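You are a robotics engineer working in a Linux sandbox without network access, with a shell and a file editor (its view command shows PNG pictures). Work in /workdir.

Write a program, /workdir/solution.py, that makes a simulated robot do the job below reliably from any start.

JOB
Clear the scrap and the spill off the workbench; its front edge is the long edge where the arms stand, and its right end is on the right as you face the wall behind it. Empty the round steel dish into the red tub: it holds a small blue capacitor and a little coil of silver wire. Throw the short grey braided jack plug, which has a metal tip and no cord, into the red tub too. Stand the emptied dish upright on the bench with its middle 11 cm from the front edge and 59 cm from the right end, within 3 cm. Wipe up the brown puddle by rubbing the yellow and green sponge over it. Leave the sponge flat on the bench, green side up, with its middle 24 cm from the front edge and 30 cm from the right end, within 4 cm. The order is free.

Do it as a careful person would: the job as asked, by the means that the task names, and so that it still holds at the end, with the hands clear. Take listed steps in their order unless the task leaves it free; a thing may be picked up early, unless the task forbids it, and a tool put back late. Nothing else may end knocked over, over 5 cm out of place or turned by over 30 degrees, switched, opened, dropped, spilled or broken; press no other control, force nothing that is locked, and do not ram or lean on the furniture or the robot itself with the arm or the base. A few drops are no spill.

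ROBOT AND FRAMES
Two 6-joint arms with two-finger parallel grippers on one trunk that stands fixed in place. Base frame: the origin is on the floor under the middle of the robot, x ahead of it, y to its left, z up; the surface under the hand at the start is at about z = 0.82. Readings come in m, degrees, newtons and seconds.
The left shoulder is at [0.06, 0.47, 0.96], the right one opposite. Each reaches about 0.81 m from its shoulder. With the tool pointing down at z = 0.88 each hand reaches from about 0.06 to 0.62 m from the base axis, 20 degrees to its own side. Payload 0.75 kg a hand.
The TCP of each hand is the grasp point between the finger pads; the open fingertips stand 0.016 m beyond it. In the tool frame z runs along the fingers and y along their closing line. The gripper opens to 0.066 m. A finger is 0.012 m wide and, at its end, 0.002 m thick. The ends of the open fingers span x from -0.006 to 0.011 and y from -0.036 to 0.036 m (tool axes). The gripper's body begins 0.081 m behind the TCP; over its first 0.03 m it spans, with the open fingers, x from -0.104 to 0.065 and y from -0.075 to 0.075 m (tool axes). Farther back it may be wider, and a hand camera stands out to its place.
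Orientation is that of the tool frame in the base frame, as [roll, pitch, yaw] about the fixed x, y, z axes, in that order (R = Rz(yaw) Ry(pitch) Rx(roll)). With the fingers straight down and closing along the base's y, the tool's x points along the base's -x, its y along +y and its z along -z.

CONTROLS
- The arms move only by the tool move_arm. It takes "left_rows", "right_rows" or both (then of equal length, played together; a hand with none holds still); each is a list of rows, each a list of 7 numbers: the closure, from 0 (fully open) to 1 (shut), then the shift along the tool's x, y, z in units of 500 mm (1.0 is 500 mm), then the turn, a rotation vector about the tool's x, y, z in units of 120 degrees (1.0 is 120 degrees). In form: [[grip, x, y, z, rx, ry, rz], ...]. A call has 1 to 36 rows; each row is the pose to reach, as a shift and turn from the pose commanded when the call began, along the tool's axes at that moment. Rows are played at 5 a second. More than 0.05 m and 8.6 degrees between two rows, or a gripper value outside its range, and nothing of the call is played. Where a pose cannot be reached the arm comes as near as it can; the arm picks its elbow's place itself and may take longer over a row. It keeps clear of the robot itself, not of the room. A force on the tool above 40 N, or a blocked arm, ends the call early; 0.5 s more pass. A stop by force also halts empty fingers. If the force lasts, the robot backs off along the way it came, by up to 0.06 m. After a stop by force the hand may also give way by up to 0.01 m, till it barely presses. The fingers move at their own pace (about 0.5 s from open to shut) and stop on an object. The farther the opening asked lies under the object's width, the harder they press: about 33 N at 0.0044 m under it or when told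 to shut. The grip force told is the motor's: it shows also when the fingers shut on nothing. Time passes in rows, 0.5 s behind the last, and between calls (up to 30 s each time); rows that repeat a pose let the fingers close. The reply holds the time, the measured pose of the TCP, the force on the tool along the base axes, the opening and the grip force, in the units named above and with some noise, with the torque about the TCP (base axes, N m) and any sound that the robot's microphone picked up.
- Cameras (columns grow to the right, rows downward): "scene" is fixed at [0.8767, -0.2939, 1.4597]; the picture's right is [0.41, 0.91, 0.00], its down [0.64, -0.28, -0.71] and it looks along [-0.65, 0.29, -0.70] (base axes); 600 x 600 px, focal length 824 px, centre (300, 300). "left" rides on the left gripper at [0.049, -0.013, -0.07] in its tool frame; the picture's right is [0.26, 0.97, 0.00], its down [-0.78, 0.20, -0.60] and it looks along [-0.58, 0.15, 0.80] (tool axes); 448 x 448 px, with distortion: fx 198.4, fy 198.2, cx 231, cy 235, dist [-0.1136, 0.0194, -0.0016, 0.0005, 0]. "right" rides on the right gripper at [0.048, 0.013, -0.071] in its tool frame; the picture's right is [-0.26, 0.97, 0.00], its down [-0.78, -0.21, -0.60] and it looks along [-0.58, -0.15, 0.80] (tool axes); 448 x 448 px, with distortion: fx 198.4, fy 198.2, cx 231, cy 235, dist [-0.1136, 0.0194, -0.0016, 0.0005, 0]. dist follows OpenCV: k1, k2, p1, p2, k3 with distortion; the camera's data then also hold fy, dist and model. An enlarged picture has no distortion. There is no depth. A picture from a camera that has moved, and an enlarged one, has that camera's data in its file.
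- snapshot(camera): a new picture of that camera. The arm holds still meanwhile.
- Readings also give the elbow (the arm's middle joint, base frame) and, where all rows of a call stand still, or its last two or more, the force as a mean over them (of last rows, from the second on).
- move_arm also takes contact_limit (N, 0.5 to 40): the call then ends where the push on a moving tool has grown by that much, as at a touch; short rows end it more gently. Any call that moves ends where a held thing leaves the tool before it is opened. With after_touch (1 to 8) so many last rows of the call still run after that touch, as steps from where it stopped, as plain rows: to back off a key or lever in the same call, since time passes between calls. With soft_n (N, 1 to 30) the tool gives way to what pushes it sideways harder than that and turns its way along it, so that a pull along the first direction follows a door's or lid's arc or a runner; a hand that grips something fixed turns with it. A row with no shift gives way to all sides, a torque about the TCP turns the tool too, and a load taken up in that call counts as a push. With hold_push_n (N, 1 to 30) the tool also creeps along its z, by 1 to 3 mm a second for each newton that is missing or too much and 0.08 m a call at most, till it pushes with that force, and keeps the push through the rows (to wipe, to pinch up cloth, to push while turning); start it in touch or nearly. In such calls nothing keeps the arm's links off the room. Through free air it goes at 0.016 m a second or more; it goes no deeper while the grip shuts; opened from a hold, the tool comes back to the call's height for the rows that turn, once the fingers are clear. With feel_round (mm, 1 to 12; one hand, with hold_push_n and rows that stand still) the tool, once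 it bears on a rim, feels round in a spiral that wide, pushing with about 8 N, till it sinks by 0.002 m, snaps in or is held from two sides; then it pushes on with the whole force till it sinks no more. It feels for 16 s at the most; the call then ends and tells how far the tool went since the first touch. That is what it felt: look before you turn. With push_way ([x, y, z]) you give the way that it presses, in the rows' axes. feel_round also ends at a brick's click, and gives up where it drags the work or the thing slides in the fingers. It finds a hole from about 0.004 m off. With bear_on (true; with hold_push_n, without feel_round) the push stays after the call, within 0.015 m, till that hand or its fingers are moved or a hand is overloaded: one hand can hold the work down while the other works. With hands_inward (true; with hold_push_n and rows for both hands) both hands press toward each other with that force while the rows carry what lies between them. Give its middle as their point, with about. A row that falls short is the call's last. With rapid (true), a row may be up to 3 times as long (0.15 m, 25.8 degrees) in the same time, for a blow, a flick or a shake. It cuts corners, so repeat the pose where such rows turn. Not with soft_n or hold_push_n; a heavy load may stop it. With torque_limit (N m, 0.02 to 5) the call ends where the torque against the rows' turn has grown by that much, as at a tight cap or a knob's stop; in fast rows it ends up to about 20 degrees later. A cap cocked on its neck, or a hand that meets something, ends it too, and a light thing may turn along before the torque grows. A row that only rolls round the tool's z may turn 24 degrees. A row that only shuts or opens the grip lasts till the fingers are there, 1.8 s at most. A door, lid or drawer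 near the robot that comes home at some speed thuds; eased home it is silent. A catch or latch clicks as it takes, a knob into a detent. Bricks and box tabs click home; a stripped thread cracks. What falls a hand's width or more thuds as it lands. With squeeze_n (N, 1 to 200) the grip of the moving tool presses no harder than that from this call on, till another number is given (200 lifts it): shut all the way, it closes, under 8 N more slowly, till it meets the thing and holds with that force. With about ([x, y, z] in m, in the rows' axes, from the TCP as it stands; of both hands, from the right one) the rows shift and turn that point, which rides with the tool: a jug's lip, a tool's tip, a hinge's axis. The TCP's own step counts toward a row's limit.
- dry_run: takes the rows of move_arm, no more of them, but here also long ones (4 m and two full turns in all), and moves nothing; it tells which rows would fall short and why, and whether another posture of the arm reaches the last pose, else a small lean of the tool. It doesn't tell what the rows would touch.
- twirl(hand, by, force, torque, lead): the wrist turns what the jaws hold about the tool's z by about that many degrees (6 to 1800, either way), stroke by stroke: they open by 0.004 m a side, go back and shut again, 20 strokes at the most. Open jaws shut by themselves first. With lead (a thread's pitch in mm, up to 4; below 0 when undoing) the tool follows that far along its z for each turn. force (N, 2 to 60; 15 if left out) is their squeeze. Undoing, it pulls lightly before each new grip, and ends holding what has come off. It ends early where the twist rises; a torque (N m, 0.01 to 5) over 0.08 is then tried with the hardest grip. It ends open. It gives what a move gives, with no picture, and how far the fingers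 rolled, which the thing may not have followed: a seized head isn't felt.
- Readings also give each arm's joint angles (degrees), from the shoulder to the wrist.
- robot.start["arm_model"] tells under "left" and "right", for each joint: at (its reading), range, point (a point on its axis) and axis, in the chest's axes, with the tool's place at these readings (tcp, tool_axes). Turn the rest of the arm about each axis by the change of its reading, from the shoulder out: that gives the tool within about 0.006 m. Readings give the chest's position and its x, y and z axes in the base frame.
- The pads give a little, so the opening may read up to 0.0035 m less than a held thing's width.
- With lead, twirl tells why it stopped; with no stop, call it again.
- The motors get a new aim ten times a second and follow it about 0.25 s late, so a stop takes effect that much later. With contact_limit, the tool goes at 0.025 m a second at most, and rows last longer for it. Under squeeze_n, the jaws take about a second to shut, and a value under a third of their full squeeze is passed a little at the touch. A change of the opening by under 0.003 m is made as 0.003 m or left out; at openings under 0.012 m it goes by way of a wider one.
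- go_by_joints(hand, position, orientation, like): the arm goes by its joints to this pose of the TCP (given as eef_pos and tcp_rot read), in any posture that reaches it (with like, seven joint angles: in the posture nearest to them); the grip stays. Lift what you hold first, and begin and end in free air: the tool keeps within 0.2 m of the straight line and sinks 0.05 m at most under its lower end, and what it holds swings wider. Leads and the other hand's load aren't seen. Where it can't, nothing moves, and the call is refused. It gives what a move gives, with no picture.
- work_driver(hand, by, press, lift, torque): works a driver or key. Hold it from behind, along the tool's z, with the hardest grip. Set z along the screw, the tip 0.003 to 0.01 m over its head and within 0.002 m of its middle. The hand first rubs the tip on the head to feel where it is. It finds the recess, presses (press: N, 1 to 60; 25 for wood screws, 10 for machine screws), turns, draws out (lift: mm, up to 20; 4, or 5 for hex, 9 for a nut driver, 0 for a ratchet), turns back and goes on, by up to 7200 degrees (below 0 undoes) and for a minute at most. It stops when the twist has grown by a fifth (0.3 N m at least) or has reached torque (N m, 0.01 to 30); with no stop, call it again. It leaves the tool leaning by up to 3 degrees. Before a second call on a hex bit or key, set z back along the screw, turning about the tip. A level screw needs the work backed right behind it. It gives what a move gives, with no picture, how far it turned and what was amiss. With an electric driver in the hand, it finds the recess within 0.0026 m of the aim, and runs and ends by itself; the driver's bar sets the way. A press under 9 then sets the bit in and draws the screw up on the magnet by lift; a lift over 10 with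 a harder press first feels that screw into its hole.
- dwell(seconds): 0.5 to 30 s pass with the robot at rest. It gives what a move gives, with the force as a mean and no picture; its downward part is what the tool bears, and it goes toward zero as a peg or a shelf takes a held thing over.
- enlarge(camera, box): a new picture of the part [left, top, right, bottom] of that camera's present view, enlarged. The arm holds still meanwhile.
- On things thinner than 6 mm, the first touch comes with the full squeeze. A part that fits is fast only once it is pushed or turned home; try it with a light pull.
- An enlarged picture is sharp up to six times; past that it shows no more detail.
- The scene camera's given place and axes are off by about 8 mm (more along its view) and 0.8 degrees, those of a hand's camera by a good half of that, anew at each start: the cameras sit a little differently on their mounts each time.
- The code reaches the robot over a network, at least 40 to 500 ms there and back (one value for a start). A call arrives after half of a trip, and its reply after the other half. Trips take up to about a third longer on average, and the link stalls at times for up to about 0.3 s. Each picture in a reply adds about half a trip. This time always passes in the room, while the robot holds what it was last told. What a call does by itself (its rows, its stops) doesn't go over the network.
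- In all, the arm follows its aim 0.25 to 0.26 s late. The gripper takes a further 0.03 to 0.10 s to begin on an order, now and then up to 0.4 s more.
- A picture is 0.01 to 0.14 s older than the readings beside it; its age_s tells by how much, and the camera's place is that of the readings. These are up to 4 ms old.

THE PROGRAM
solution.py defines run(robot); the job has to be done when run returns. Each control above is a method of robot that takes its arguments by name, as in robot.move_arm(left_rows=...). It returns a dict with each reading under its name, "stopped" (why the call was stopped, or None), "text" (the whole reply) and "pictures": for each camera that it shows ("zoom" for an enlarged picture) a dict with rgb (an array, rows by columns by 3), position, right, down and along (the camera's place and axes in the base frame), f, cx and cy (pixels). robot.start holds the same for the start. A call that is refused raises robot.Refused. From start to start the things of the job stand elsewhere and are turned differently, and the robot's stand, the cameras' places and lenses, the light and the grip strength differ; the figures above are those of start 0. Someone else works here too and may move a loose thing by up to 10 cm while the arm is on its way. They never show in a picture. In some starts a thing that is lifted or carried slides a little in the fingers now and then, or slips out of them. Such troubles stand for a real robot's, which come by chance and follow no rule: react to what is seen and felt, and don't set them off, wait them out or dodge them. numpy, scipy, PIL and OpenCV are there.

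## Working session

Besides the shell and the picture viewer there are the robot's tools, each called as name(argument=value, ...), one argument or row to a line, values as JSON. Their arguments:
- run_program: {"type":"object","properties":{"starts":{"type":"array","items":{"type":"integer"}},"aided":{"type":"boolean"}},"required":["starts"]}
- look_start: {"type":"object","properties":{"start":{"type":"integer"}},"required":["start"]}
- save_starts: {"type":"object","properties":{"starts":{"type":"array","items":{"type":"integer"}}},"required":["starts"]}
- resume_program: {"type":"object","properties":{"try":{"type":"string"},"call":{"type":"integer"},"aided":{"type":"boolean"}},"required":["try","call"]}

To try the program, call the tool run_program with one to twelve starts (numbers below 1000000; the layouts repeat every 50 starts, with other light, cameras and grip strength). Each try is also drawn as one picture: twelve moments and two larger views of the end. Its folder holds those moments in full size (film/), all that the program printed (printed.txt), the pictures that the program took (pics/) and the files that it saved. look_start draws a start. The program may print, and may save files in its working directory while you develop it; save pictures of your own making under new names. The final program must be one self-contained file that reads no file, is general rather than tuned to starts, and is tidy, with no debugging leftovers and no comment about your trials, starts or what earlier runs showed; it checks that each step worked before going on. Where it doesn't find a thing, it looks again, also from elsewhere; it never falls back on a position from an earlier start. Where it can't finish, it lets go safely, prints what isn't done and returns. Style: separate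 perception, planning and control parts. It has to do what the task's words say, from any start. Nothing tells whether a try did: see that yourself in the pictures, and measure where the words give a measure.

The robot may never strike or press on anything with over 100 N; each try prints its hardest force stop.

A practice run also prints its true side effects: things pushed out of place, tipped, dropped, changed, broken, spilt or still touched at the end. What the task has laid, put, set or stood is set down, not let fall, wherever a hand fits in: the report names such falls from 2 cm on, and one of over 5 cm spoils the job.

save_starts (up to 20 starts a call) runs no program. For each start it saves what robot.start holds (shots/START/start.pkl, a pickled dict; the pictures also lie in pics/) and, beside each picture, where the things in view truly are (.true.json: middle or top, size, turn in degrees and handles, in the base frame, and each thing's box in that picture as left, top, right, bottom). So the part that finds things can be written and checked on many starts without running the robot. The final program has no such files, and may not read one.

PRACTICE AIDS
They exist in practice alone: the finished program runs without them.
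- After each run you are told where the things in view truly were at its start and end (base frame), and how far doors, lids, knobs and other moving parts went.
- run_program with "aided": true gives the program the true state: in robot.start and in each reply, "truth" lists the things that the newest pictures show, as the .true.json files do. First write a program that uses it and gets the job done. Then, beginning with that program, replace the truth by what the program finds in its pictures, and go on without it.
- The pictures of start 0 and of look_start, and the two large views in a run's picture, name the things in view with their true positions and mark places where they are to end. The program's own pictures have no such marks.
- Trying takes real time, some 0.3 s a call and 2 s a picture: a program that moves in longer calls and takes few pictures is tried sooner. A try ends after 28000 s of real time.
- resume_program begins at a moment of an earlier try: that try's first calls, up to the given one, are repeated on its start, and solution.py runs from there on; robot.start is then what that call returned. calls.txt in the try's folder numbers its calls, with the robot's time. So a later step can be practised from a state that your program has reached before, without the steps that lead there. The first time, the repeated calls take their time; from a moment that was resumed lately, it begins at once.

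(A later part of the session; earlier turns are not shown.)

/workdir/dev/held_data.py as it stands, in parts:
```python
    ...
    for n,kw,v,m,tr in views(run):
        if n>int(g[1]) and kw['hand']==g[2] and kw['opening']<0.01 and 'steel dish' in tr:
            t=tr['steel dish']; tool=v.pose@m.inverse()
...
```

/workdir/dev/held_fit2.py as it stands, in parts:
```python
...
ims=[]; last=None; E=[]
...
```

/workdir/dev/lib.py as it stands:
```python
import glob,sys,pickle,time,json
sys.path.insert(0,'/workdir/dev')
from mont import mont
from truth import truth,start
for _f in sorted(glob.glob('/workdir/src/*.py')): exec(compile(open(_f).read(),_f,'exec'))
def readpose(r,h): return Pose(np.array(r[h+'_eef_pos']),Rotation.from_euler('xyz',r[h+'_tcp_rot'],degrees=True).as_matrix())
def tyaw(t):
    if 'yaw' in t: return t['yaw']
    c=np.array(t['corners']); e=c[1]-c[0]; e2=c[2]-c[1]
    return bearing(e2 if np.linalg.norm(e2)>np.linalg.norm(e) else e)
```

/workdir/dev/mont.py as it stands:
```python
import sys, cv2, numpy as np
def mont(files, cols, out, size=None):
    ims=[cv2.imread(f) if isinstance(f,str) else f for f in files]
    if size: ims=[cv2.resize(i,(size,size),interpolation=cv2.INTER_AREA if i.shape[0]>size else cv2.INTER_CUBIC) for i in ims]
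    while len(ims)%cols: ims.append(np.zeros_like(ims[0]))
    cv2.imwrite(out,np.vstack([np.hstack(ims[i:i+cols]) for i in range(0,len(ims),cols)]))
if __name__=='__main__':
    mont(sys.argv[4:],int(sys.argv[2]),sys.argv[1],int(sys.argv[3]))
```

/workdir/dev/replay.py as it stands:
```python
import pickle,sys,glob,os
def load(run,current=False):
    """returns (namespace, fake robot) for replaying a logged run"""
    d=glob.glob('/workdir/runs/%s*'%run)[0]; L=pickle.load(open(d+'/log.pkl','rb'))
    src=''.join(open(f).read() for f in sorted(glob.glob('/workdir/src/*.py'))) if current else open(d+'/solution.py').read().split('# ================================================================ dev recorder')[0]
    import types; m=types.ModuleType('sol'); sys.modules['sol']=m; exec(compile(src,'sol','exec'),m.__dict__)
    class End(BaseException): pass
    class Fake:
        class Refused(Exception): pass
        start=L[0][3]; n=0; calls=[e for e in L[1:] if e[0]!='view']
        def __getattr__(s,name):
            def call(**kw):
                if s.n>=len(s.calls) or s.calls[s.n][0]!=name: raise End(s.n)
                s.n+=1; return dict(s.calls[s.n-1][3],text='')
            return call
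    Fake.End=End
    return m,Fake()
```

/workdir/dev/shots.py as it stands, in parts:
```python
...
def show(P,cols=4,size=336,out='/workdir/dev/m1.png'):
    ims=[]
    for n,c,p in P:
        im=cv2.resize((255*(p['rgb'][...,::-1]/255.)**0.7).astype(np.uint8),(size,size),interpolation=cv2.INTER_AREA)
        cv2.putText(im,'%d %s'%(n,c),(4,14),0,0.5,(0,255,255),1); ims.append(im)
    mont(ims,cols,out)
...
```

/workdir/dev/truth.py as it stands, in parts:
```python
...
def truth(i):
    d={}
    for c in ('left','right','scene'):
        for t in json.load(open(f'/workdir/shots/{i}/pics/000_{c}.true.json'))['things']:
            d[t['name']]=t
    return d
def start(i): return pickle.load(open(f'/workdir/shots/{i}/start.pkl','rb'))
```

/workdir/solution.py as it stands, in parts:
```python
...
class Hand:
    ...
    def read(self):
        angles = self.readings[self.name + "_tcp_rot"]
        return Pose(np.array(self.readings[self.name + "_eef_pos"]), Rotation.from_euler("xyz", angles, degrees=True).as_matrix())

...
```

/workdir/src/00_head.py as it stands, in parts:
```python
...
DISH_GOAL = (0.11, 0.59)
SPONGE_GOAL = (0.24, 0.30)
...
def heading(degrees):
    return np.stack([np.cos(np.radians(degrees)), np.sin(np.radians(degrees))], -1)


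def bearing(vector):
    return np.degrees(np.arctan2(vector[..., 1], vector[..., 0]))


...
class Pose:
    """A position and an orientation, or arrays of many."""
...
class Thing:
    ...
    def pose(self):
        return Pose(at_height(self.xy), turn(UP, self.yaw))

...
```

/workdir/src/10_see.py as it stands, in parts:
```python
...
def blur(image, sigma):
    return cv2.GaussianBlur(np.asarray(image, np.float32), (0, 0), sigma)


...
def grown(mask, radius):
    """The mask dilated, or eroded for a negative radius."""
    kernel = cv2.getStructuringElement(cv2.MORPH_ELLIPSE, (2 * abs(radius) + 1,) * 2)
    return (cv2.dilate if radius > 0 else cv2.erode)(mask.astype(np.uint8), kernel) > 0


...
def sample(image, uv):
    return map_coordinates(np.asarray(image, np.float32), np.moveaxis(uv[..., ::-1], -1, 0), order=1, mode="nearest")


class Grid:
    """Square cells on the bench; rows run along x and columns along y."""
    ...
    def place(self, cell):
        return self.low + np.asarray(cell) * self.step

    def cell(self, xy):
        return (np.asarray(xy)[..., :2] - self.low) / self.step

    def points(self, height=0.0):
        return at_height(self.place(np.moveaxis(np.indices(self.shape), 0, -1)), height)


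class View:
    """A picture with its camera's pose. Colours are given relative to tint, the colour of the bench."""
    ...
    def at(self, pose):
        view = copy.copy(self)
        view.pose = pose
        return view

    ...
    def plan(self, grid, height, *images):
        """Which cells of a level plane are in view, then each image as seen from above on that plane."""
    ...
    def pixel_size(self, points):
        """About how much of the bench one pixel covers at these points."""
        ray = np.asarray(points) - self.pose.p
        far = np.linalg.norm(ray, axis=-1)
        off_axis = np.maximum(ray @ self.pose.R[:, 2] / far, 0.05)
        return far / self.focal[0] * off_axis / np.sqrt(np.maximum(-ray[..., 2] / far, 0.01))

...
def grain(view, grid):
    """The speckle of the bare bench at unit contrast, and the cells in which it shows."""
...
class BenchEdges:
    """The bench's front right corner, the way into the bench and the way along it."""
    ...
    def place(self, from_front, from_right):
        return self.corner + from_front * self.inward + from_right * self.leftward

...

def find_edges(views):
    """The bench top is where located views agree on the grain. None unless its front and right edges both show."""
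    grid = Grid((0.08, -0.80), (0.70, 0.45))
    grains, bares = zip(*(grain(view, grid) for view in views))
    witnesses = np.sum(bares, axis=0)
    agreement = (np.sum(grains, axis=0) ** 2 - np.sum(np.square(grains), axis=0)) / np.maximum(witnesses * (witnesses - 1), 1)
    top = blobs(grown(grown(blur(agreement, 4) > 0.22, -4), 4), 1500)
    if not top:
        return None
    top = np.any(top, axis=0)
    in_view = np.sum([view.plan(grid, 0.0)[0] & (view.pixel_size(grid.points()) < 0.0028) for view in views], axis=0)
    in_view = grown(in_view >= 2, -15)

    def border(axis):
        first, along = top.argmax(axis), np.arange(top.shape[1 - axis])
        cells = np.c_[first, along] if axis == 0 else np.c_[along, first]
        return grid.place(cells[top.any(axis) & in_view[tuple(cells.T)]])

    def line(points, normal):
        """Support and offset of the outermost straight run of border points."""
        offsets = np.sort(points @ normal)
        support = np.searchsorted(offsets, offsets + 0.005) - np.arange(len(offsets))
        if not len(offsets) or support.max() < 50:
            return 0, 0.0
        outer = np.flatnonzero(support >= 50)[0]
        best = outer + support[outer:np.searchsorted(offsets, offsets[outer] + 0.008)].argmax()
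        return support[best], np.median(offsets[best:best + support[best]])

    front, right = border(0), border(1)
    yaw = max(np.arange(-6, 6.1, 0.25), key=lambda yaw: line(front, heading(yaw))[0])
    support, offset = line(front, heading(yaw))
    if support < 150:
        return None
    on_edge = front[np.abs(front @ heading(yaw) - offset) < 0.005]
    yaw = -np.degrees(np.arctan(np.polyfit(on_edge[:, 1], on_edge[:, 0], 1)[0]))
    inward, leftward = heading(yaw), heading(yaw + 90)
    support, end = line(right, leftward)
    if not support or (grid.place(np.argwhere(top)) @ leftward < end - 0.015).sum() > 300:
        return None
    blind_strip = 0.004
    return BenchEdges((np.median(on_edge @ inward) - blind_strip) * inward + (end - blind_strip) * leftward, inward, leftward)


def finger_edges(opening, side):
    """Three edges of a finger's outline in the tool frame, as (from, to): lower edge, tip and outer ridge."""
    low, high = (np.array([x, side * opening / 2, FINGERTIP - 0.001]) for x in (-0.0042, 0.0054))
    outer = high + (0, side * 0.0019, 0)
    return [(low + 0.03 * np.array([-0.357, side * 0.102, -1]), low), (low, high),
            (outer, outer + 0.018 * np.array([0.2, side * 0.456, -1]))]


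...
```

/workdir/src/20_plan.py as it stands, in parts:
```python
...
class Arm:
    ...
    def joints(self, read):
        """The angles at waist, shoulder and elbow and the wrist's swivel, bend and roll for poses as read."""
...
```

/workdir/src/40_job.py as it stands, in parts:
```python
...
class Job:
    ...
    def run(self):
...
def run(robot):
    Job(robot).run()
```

View /workdir/dev/m1.png

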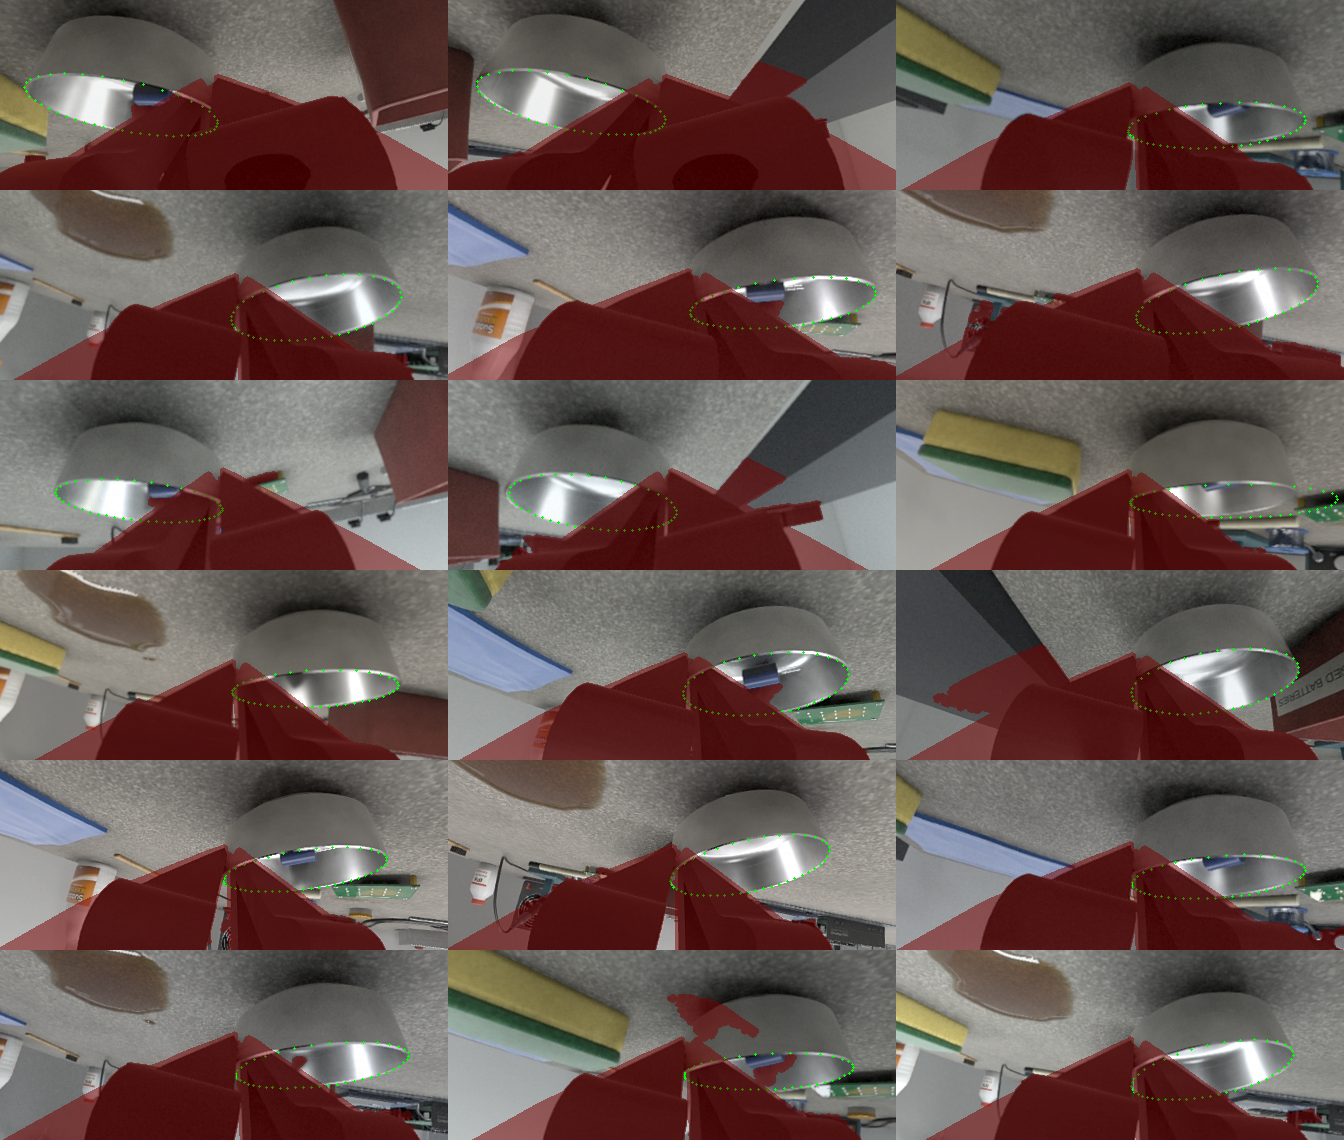

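```bash
cd /workdir/dev
grep -h find_edges ../runs/01[12]_*/notes.txt; cat > t0.py <<'E'
from replay import *
from mont import mont
import numpy as np,cv2
m,f=load(sys.argv[1])
fe=m.find_edges
def g(views):
    pickle.dump([(v.rgb,v.pose.p,v.pose.R,v.focal,v.centre,v.distortion,v.fingers,v.tint) for v in views],open('edge_%s.pkl'%sys.argv[1][4:],'wb'))
    print(len(views)); raise f.End()
m.find_edges=g
try: m.run(f)
except f.End: pass
E
for s in 011_start0 011_start1 012_start2 012_start3 012_start4; do python t0.py $s; done & for s in 5 6 7 8 9; do python t0.py 012_start$s; done; wait
cat > t_edge.py <<'E'
from lib import *
def load(s):
    V=[]
    for rgb,p,R,fo,ce,di,fi,ti in pickle.load(open('edge_start%d.pkl'%s,'rb')):
        v=View(dict(rgb=rgb,right=[1,0,0],down=[0,1,0],along=[0,0,1],position=[0,0,0],f=1,cx=0,cy=0),ti).at(Pose(p,R)); v.focal,v.centre,v.distortion,v.fingers=fo,ce,di,fi; V.append(v)
    return V
if __name__=='__main__':
    V=load(int(sys.argv[1])); grid = Grid((0.08, -0.80), (0.70, 0.45)); ims=[]
    for v in V:
        s,im=v.plan(grid,0,v.rgb); ims.append(cv2.resize((im[...,::-1]*s[...,None]).astype(np.uint8),None,fx=.55,fy=.55,interpolation=cv2.INTER_AREA))
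    grains, bares = zip(*(grain(view, grid) for view in V)); w = np.sum(bares, axis=0)
    ag = (np.sum(grains, axis=0) ** 2 - np.sum(np.square(grains), axis=0)) / np.maximum(w * (w - 1), 1)
    top=grown(grown(blur(ag, 4) > 0.22, -4), 4)
    in_view = np.sum([view.plan(grid, 0.0)[0] & (view.pixel_size(grid.points()) < 0.0028) for view in V], axis=0)
    ims.append(cv2.resize(np.dstack([top*255,top*255,grown(in_view>=2,-15)*120]).astype(np.uint8),None,fx=.55,fy=.55))
    mont(ims,2,'m1.png')
E
python t_edge.py 9
```

```text
 13  15.2 find_edges [ 0.2339 -0.5501] -0.8115
 13  15.8 find_edges [ 0.2353 -0.4929] -1.057
 13  21.0 find_edges [ 0.2327 -0.4457] -0.6603
 13  17.1 find_edges [ 0.2324 -0.5402] -1.039
 14  22.9 find_edges [ 0.285  -0.4922] -1.083
 13  15.6 find_edges [ 0.199  -0.4484] 0.1706
 13  18.9 find_edges [ 0.2948 -0.448 ] -0.1096
 13  14.1 find_edges [ 0.2293 -0.4915] -1.307
 13  14.5 find_edges [ 0.233 -0.499] -1.558
 13  17.2 find_edges None
6
6
6
6
6
6
6
6
6
6
```

View /workdir/dev/m1.png

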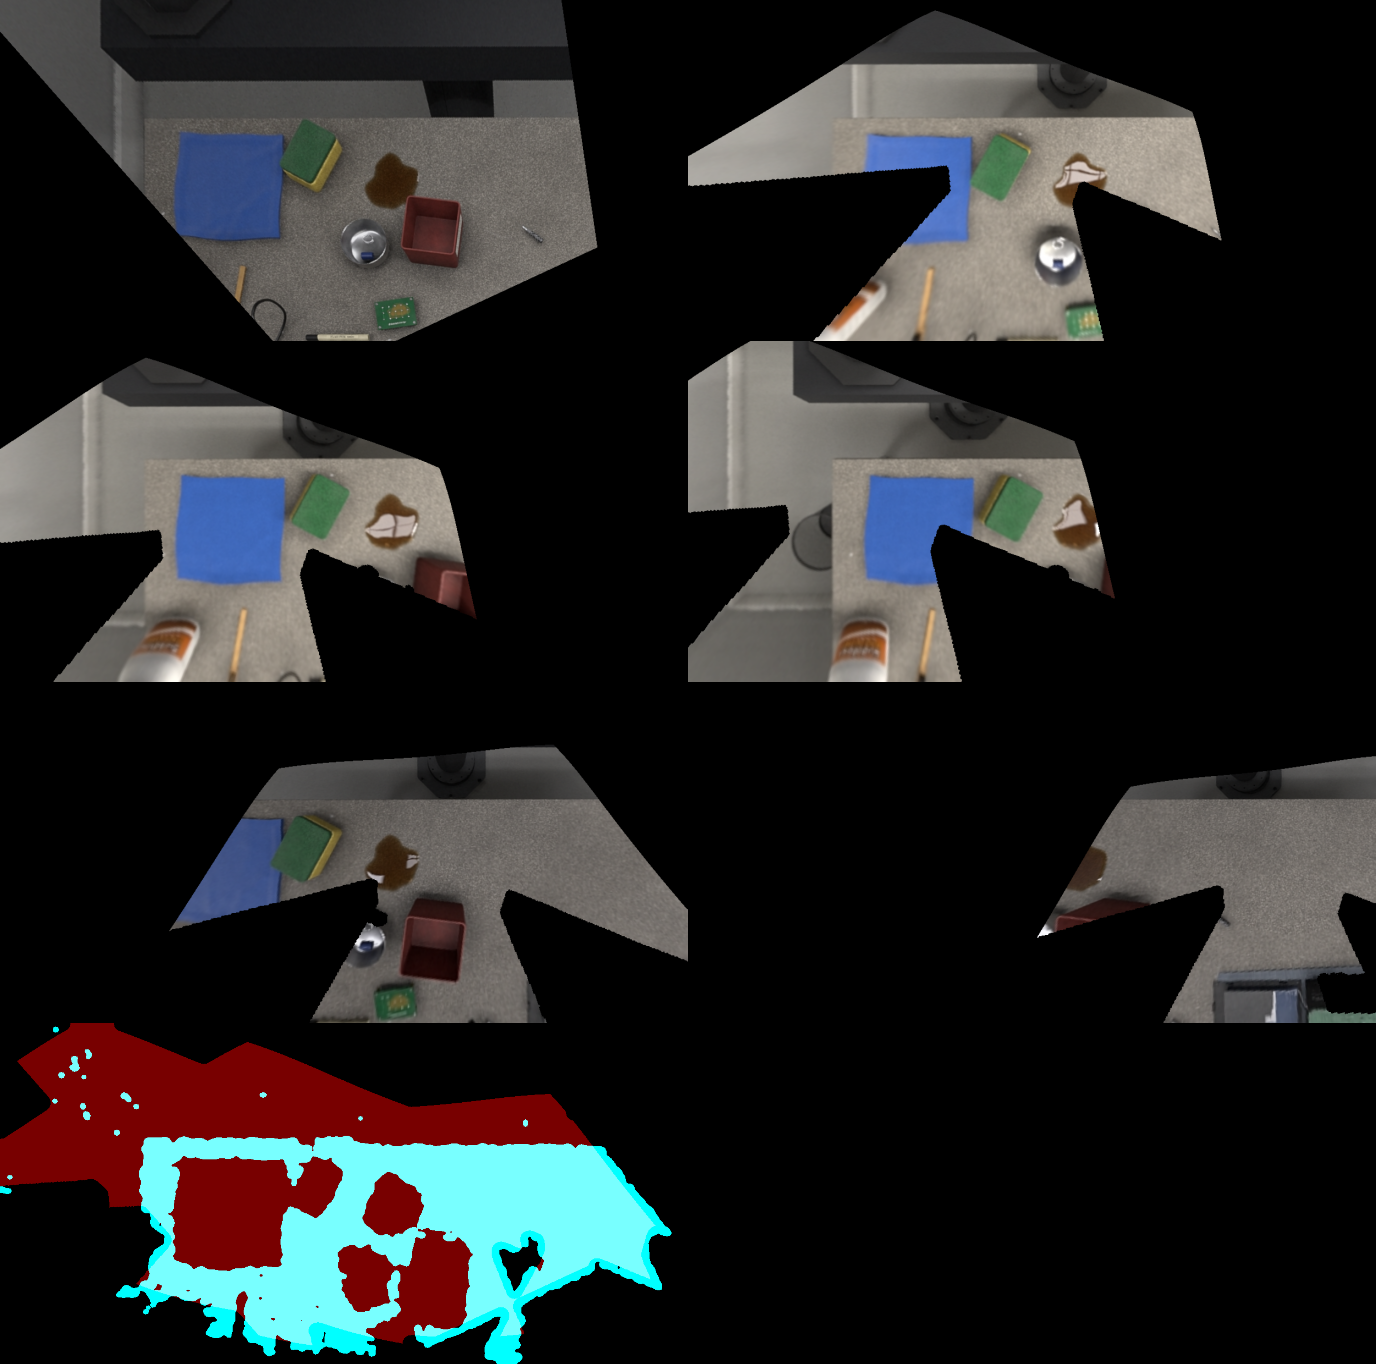

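```bash
cd /workdir/dev; python - <<'E'
s=open('../src/10_see.py').read()
a=s.index('def find_edges'); b=s.index('def finger_edges')
s=s[:a]+'''def find_edges(views):
    """The bench's front and right edges, or None unless both show.

    The top is where located views agree on the grain; near its border, an edge is a straight step in all of them.
    """
    grid = Grid((0.08, -0.80), (0.70, 0.40))
    grains, bares = zip(*(grain(view, grid) for view in views))
    witnesses = np.sum(bares, axis=0)
    agreement = (np.sum(grains, axis=0) ** 2 - np.sum(np.square(grains), axis=0)) / np.maximum(witnesses * (witnesses - 1), 1)
    top = grown(grown(blur(agreement, 4) > 0.22, -4), 4)
    if top.sum() < 20000:
        return None
    row = np.argmax(top.sum(1) > 0.3 * top.sum(1).max())
    column = np.argmax(top[row:row + 250].sum(0) > 50)
    rough = grid.place((row, column))
    steps, shown = np.zeros((2, *grid.shape)), np.zeros(grid.shape)
    for view in views:
        seen, light = view.plan(grid, 0.0, view.light)
        seen = grown(seen & (view.pixel_size(grid.points()) < 0.0035), -6)
        shown += seen
        for axis, sigmas in enumerate(((6, 1.3), (1.3, 6))):
            slope = np.gradient(cv2.GaussianBlur(light, (0, 0), sigmas[0], sigmaY=sigmas[1]), axis=axis)
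            steps[axis] += seen * np.abs(slope) / (np.abs(slope) + 0.02)

    def best_line(axis, start, length, yaws):
        """The strength, yaw and offset of the best line near the one that runs from start."""
        lines = []
        for yaw in yaws:
            normal, along = heading(yaw + 90 * np.array([axis, 1 - axis]))
            offsets = (start + length / 2 * np.eye(2)[1 - axis]) @ normal + np.arange(-0.024, 0.015, 0.0005)
            points = offsets[:, None, None] * normal + (start @ along + np.arange(0.01, length, 0.004))[:, None] * along
            step, count = (sample(image, grid.cell(points)[..., ::-1]).mean(1) for image in (steps[axis], shown))
            strength = step / np.maximum(count, 1)
            lines.append((strength.max() - np.median(strength), yaw, offsets[strength.argmax()]))
        return max(lines)

    front_strength, yaw, front = best_line(0, rough, 0.75, np.arange(-4, 4.1, 0.1))
    end_strength, _, end = best_line(1, rough, 0.2, [yaw])
    if min(front_strength, end_strength) < 0.15:
        return None
    inward, leftward = heading(yaw), heading(yaw + 90)
    return BenchEdges(front * inward + end * leftward, inward, leftward)


'''+s[b:]
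open('../src/10_see.py','w').write(s)
E
cat > t0.py <<'E'
from t_edge import *
import inspect
src=open('/workdir/src/10_see.py').read(); src=src[src.index('def find_edges'):src.index('def finger_edges')].replace("    if min(front_s","    print(np.round([front_strength,end_strength],2),rough,end=' ')\n    if min(front_s"); exec(src)
for s in range(10):
    d=np.array(truth(s)['steel dish']['centre'][:2])-(0.48,-0.13); t=time.time()
    e=find_edges(load(s))
    print(s,None if e is None else (np.round((e.corner-d-(0.24,-0.54))*1e3,1),round(float(bearing(e.inward)),1),np.round((e.place(*DISH_GOAL)-d-(0.35,0.05))*1e3,1),np.round((e.place(*SPONGE_GOAL)-d-(0.48,-0.24))*1e3,1)),round(time.time()-t,1))
E
python t0.py | sed 's/array//g'
```

```text
[0.45 0.33] [ 0.243 -0.548] 0 (([ 6.1, -1.2]), 0.1, ([ 5.1, -1. ]), ([ 5.6, -0.8])) 24.6
[0.25 0.04] [ 0.245 -0.8  ] 1 None 18.2
[0.32 0.2 ] [ 0.24  -0.684] 2 (([  -0., -268.]), 0.0, ([   0., -268.]), ([  -0., -268.])) 8.7
[0.4  0.23] [ 0.24  -0.541] 3 (([3., 5.]), 0.0, ([3., 5.]), ([3., 5.])) 8.0
[0.59 0.42] [ 0.294 -0.49 ] 4 (([1.3, 0.2]), -0.1, ([ 2.4, -0. ]), ([ 1.9, -0.2])) 7.2
[0.53 0.11] [ 0.202 -0.593] 5 None 8.1
[0.57 0.38] [ 0.298 -0.444] 6 (([ 6.6, -1.2]), 0.4, ([ 2.5, -0.5]), ([4.5, 0.5])) 8.8
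[0.3  0.08] [ 0.238 -0.661] 7 None 10.3
[0.46 0.46] [ 0.241 -0.497] 8 (([ 5., -1.]), 0.0, ([ 5., -1.]), ([ 5., -1.])) 10.1
[0.6  0.33] [ 0.29  -0.544] 9 (([5.3, 2.7]), 0.2, ([3.2, 3. ]), ([4.2, 3.5])) 10.5
```

```bash
cd /workdir/dev; uptime; cat > t1.py <<'E'
from t_edge import *
ims=[]
for s in (1,2,5,7):
    V=load(s); grid = Grid((0.08, -0.80), (0.70, 0.40))
    grains, bares = zip(*(grain(view, grid) for view in V)); w = np.sum(bares, axis=0)
    ag = (np.sum(grains, axis=0) ** 2 - np.sum(np.square(grains), axis=0)) / np.maximum(w * (w - 1), 1)
    top=grown(grown(blur(ag, 4) > 0.22, -4), 4)
    ims.append(cv2.resize(np.dstack([top*255,np.clip(blur(ag,4),0,1)*255,w*40]).astype(np.uint8),None,fx=.5,fy=.5))
    sn,im=V[3].plan(grid,0,V[3].rgb); ims.append(cv2.resize((im[...,::-1]*sn[...,None]).astype(np.uint8),None,fx=.5,fy=.5,interpolation=cv2.INTER_AREA))
mont(ims,2,'m1.png')
E
time python t1.py
```

```text
 17:16:40 up  2:14,  0 users,  load average: 0.98, 1.44, 1.44
real	0m18.387s
user	0m12.751s
sys	0m5.293s
```

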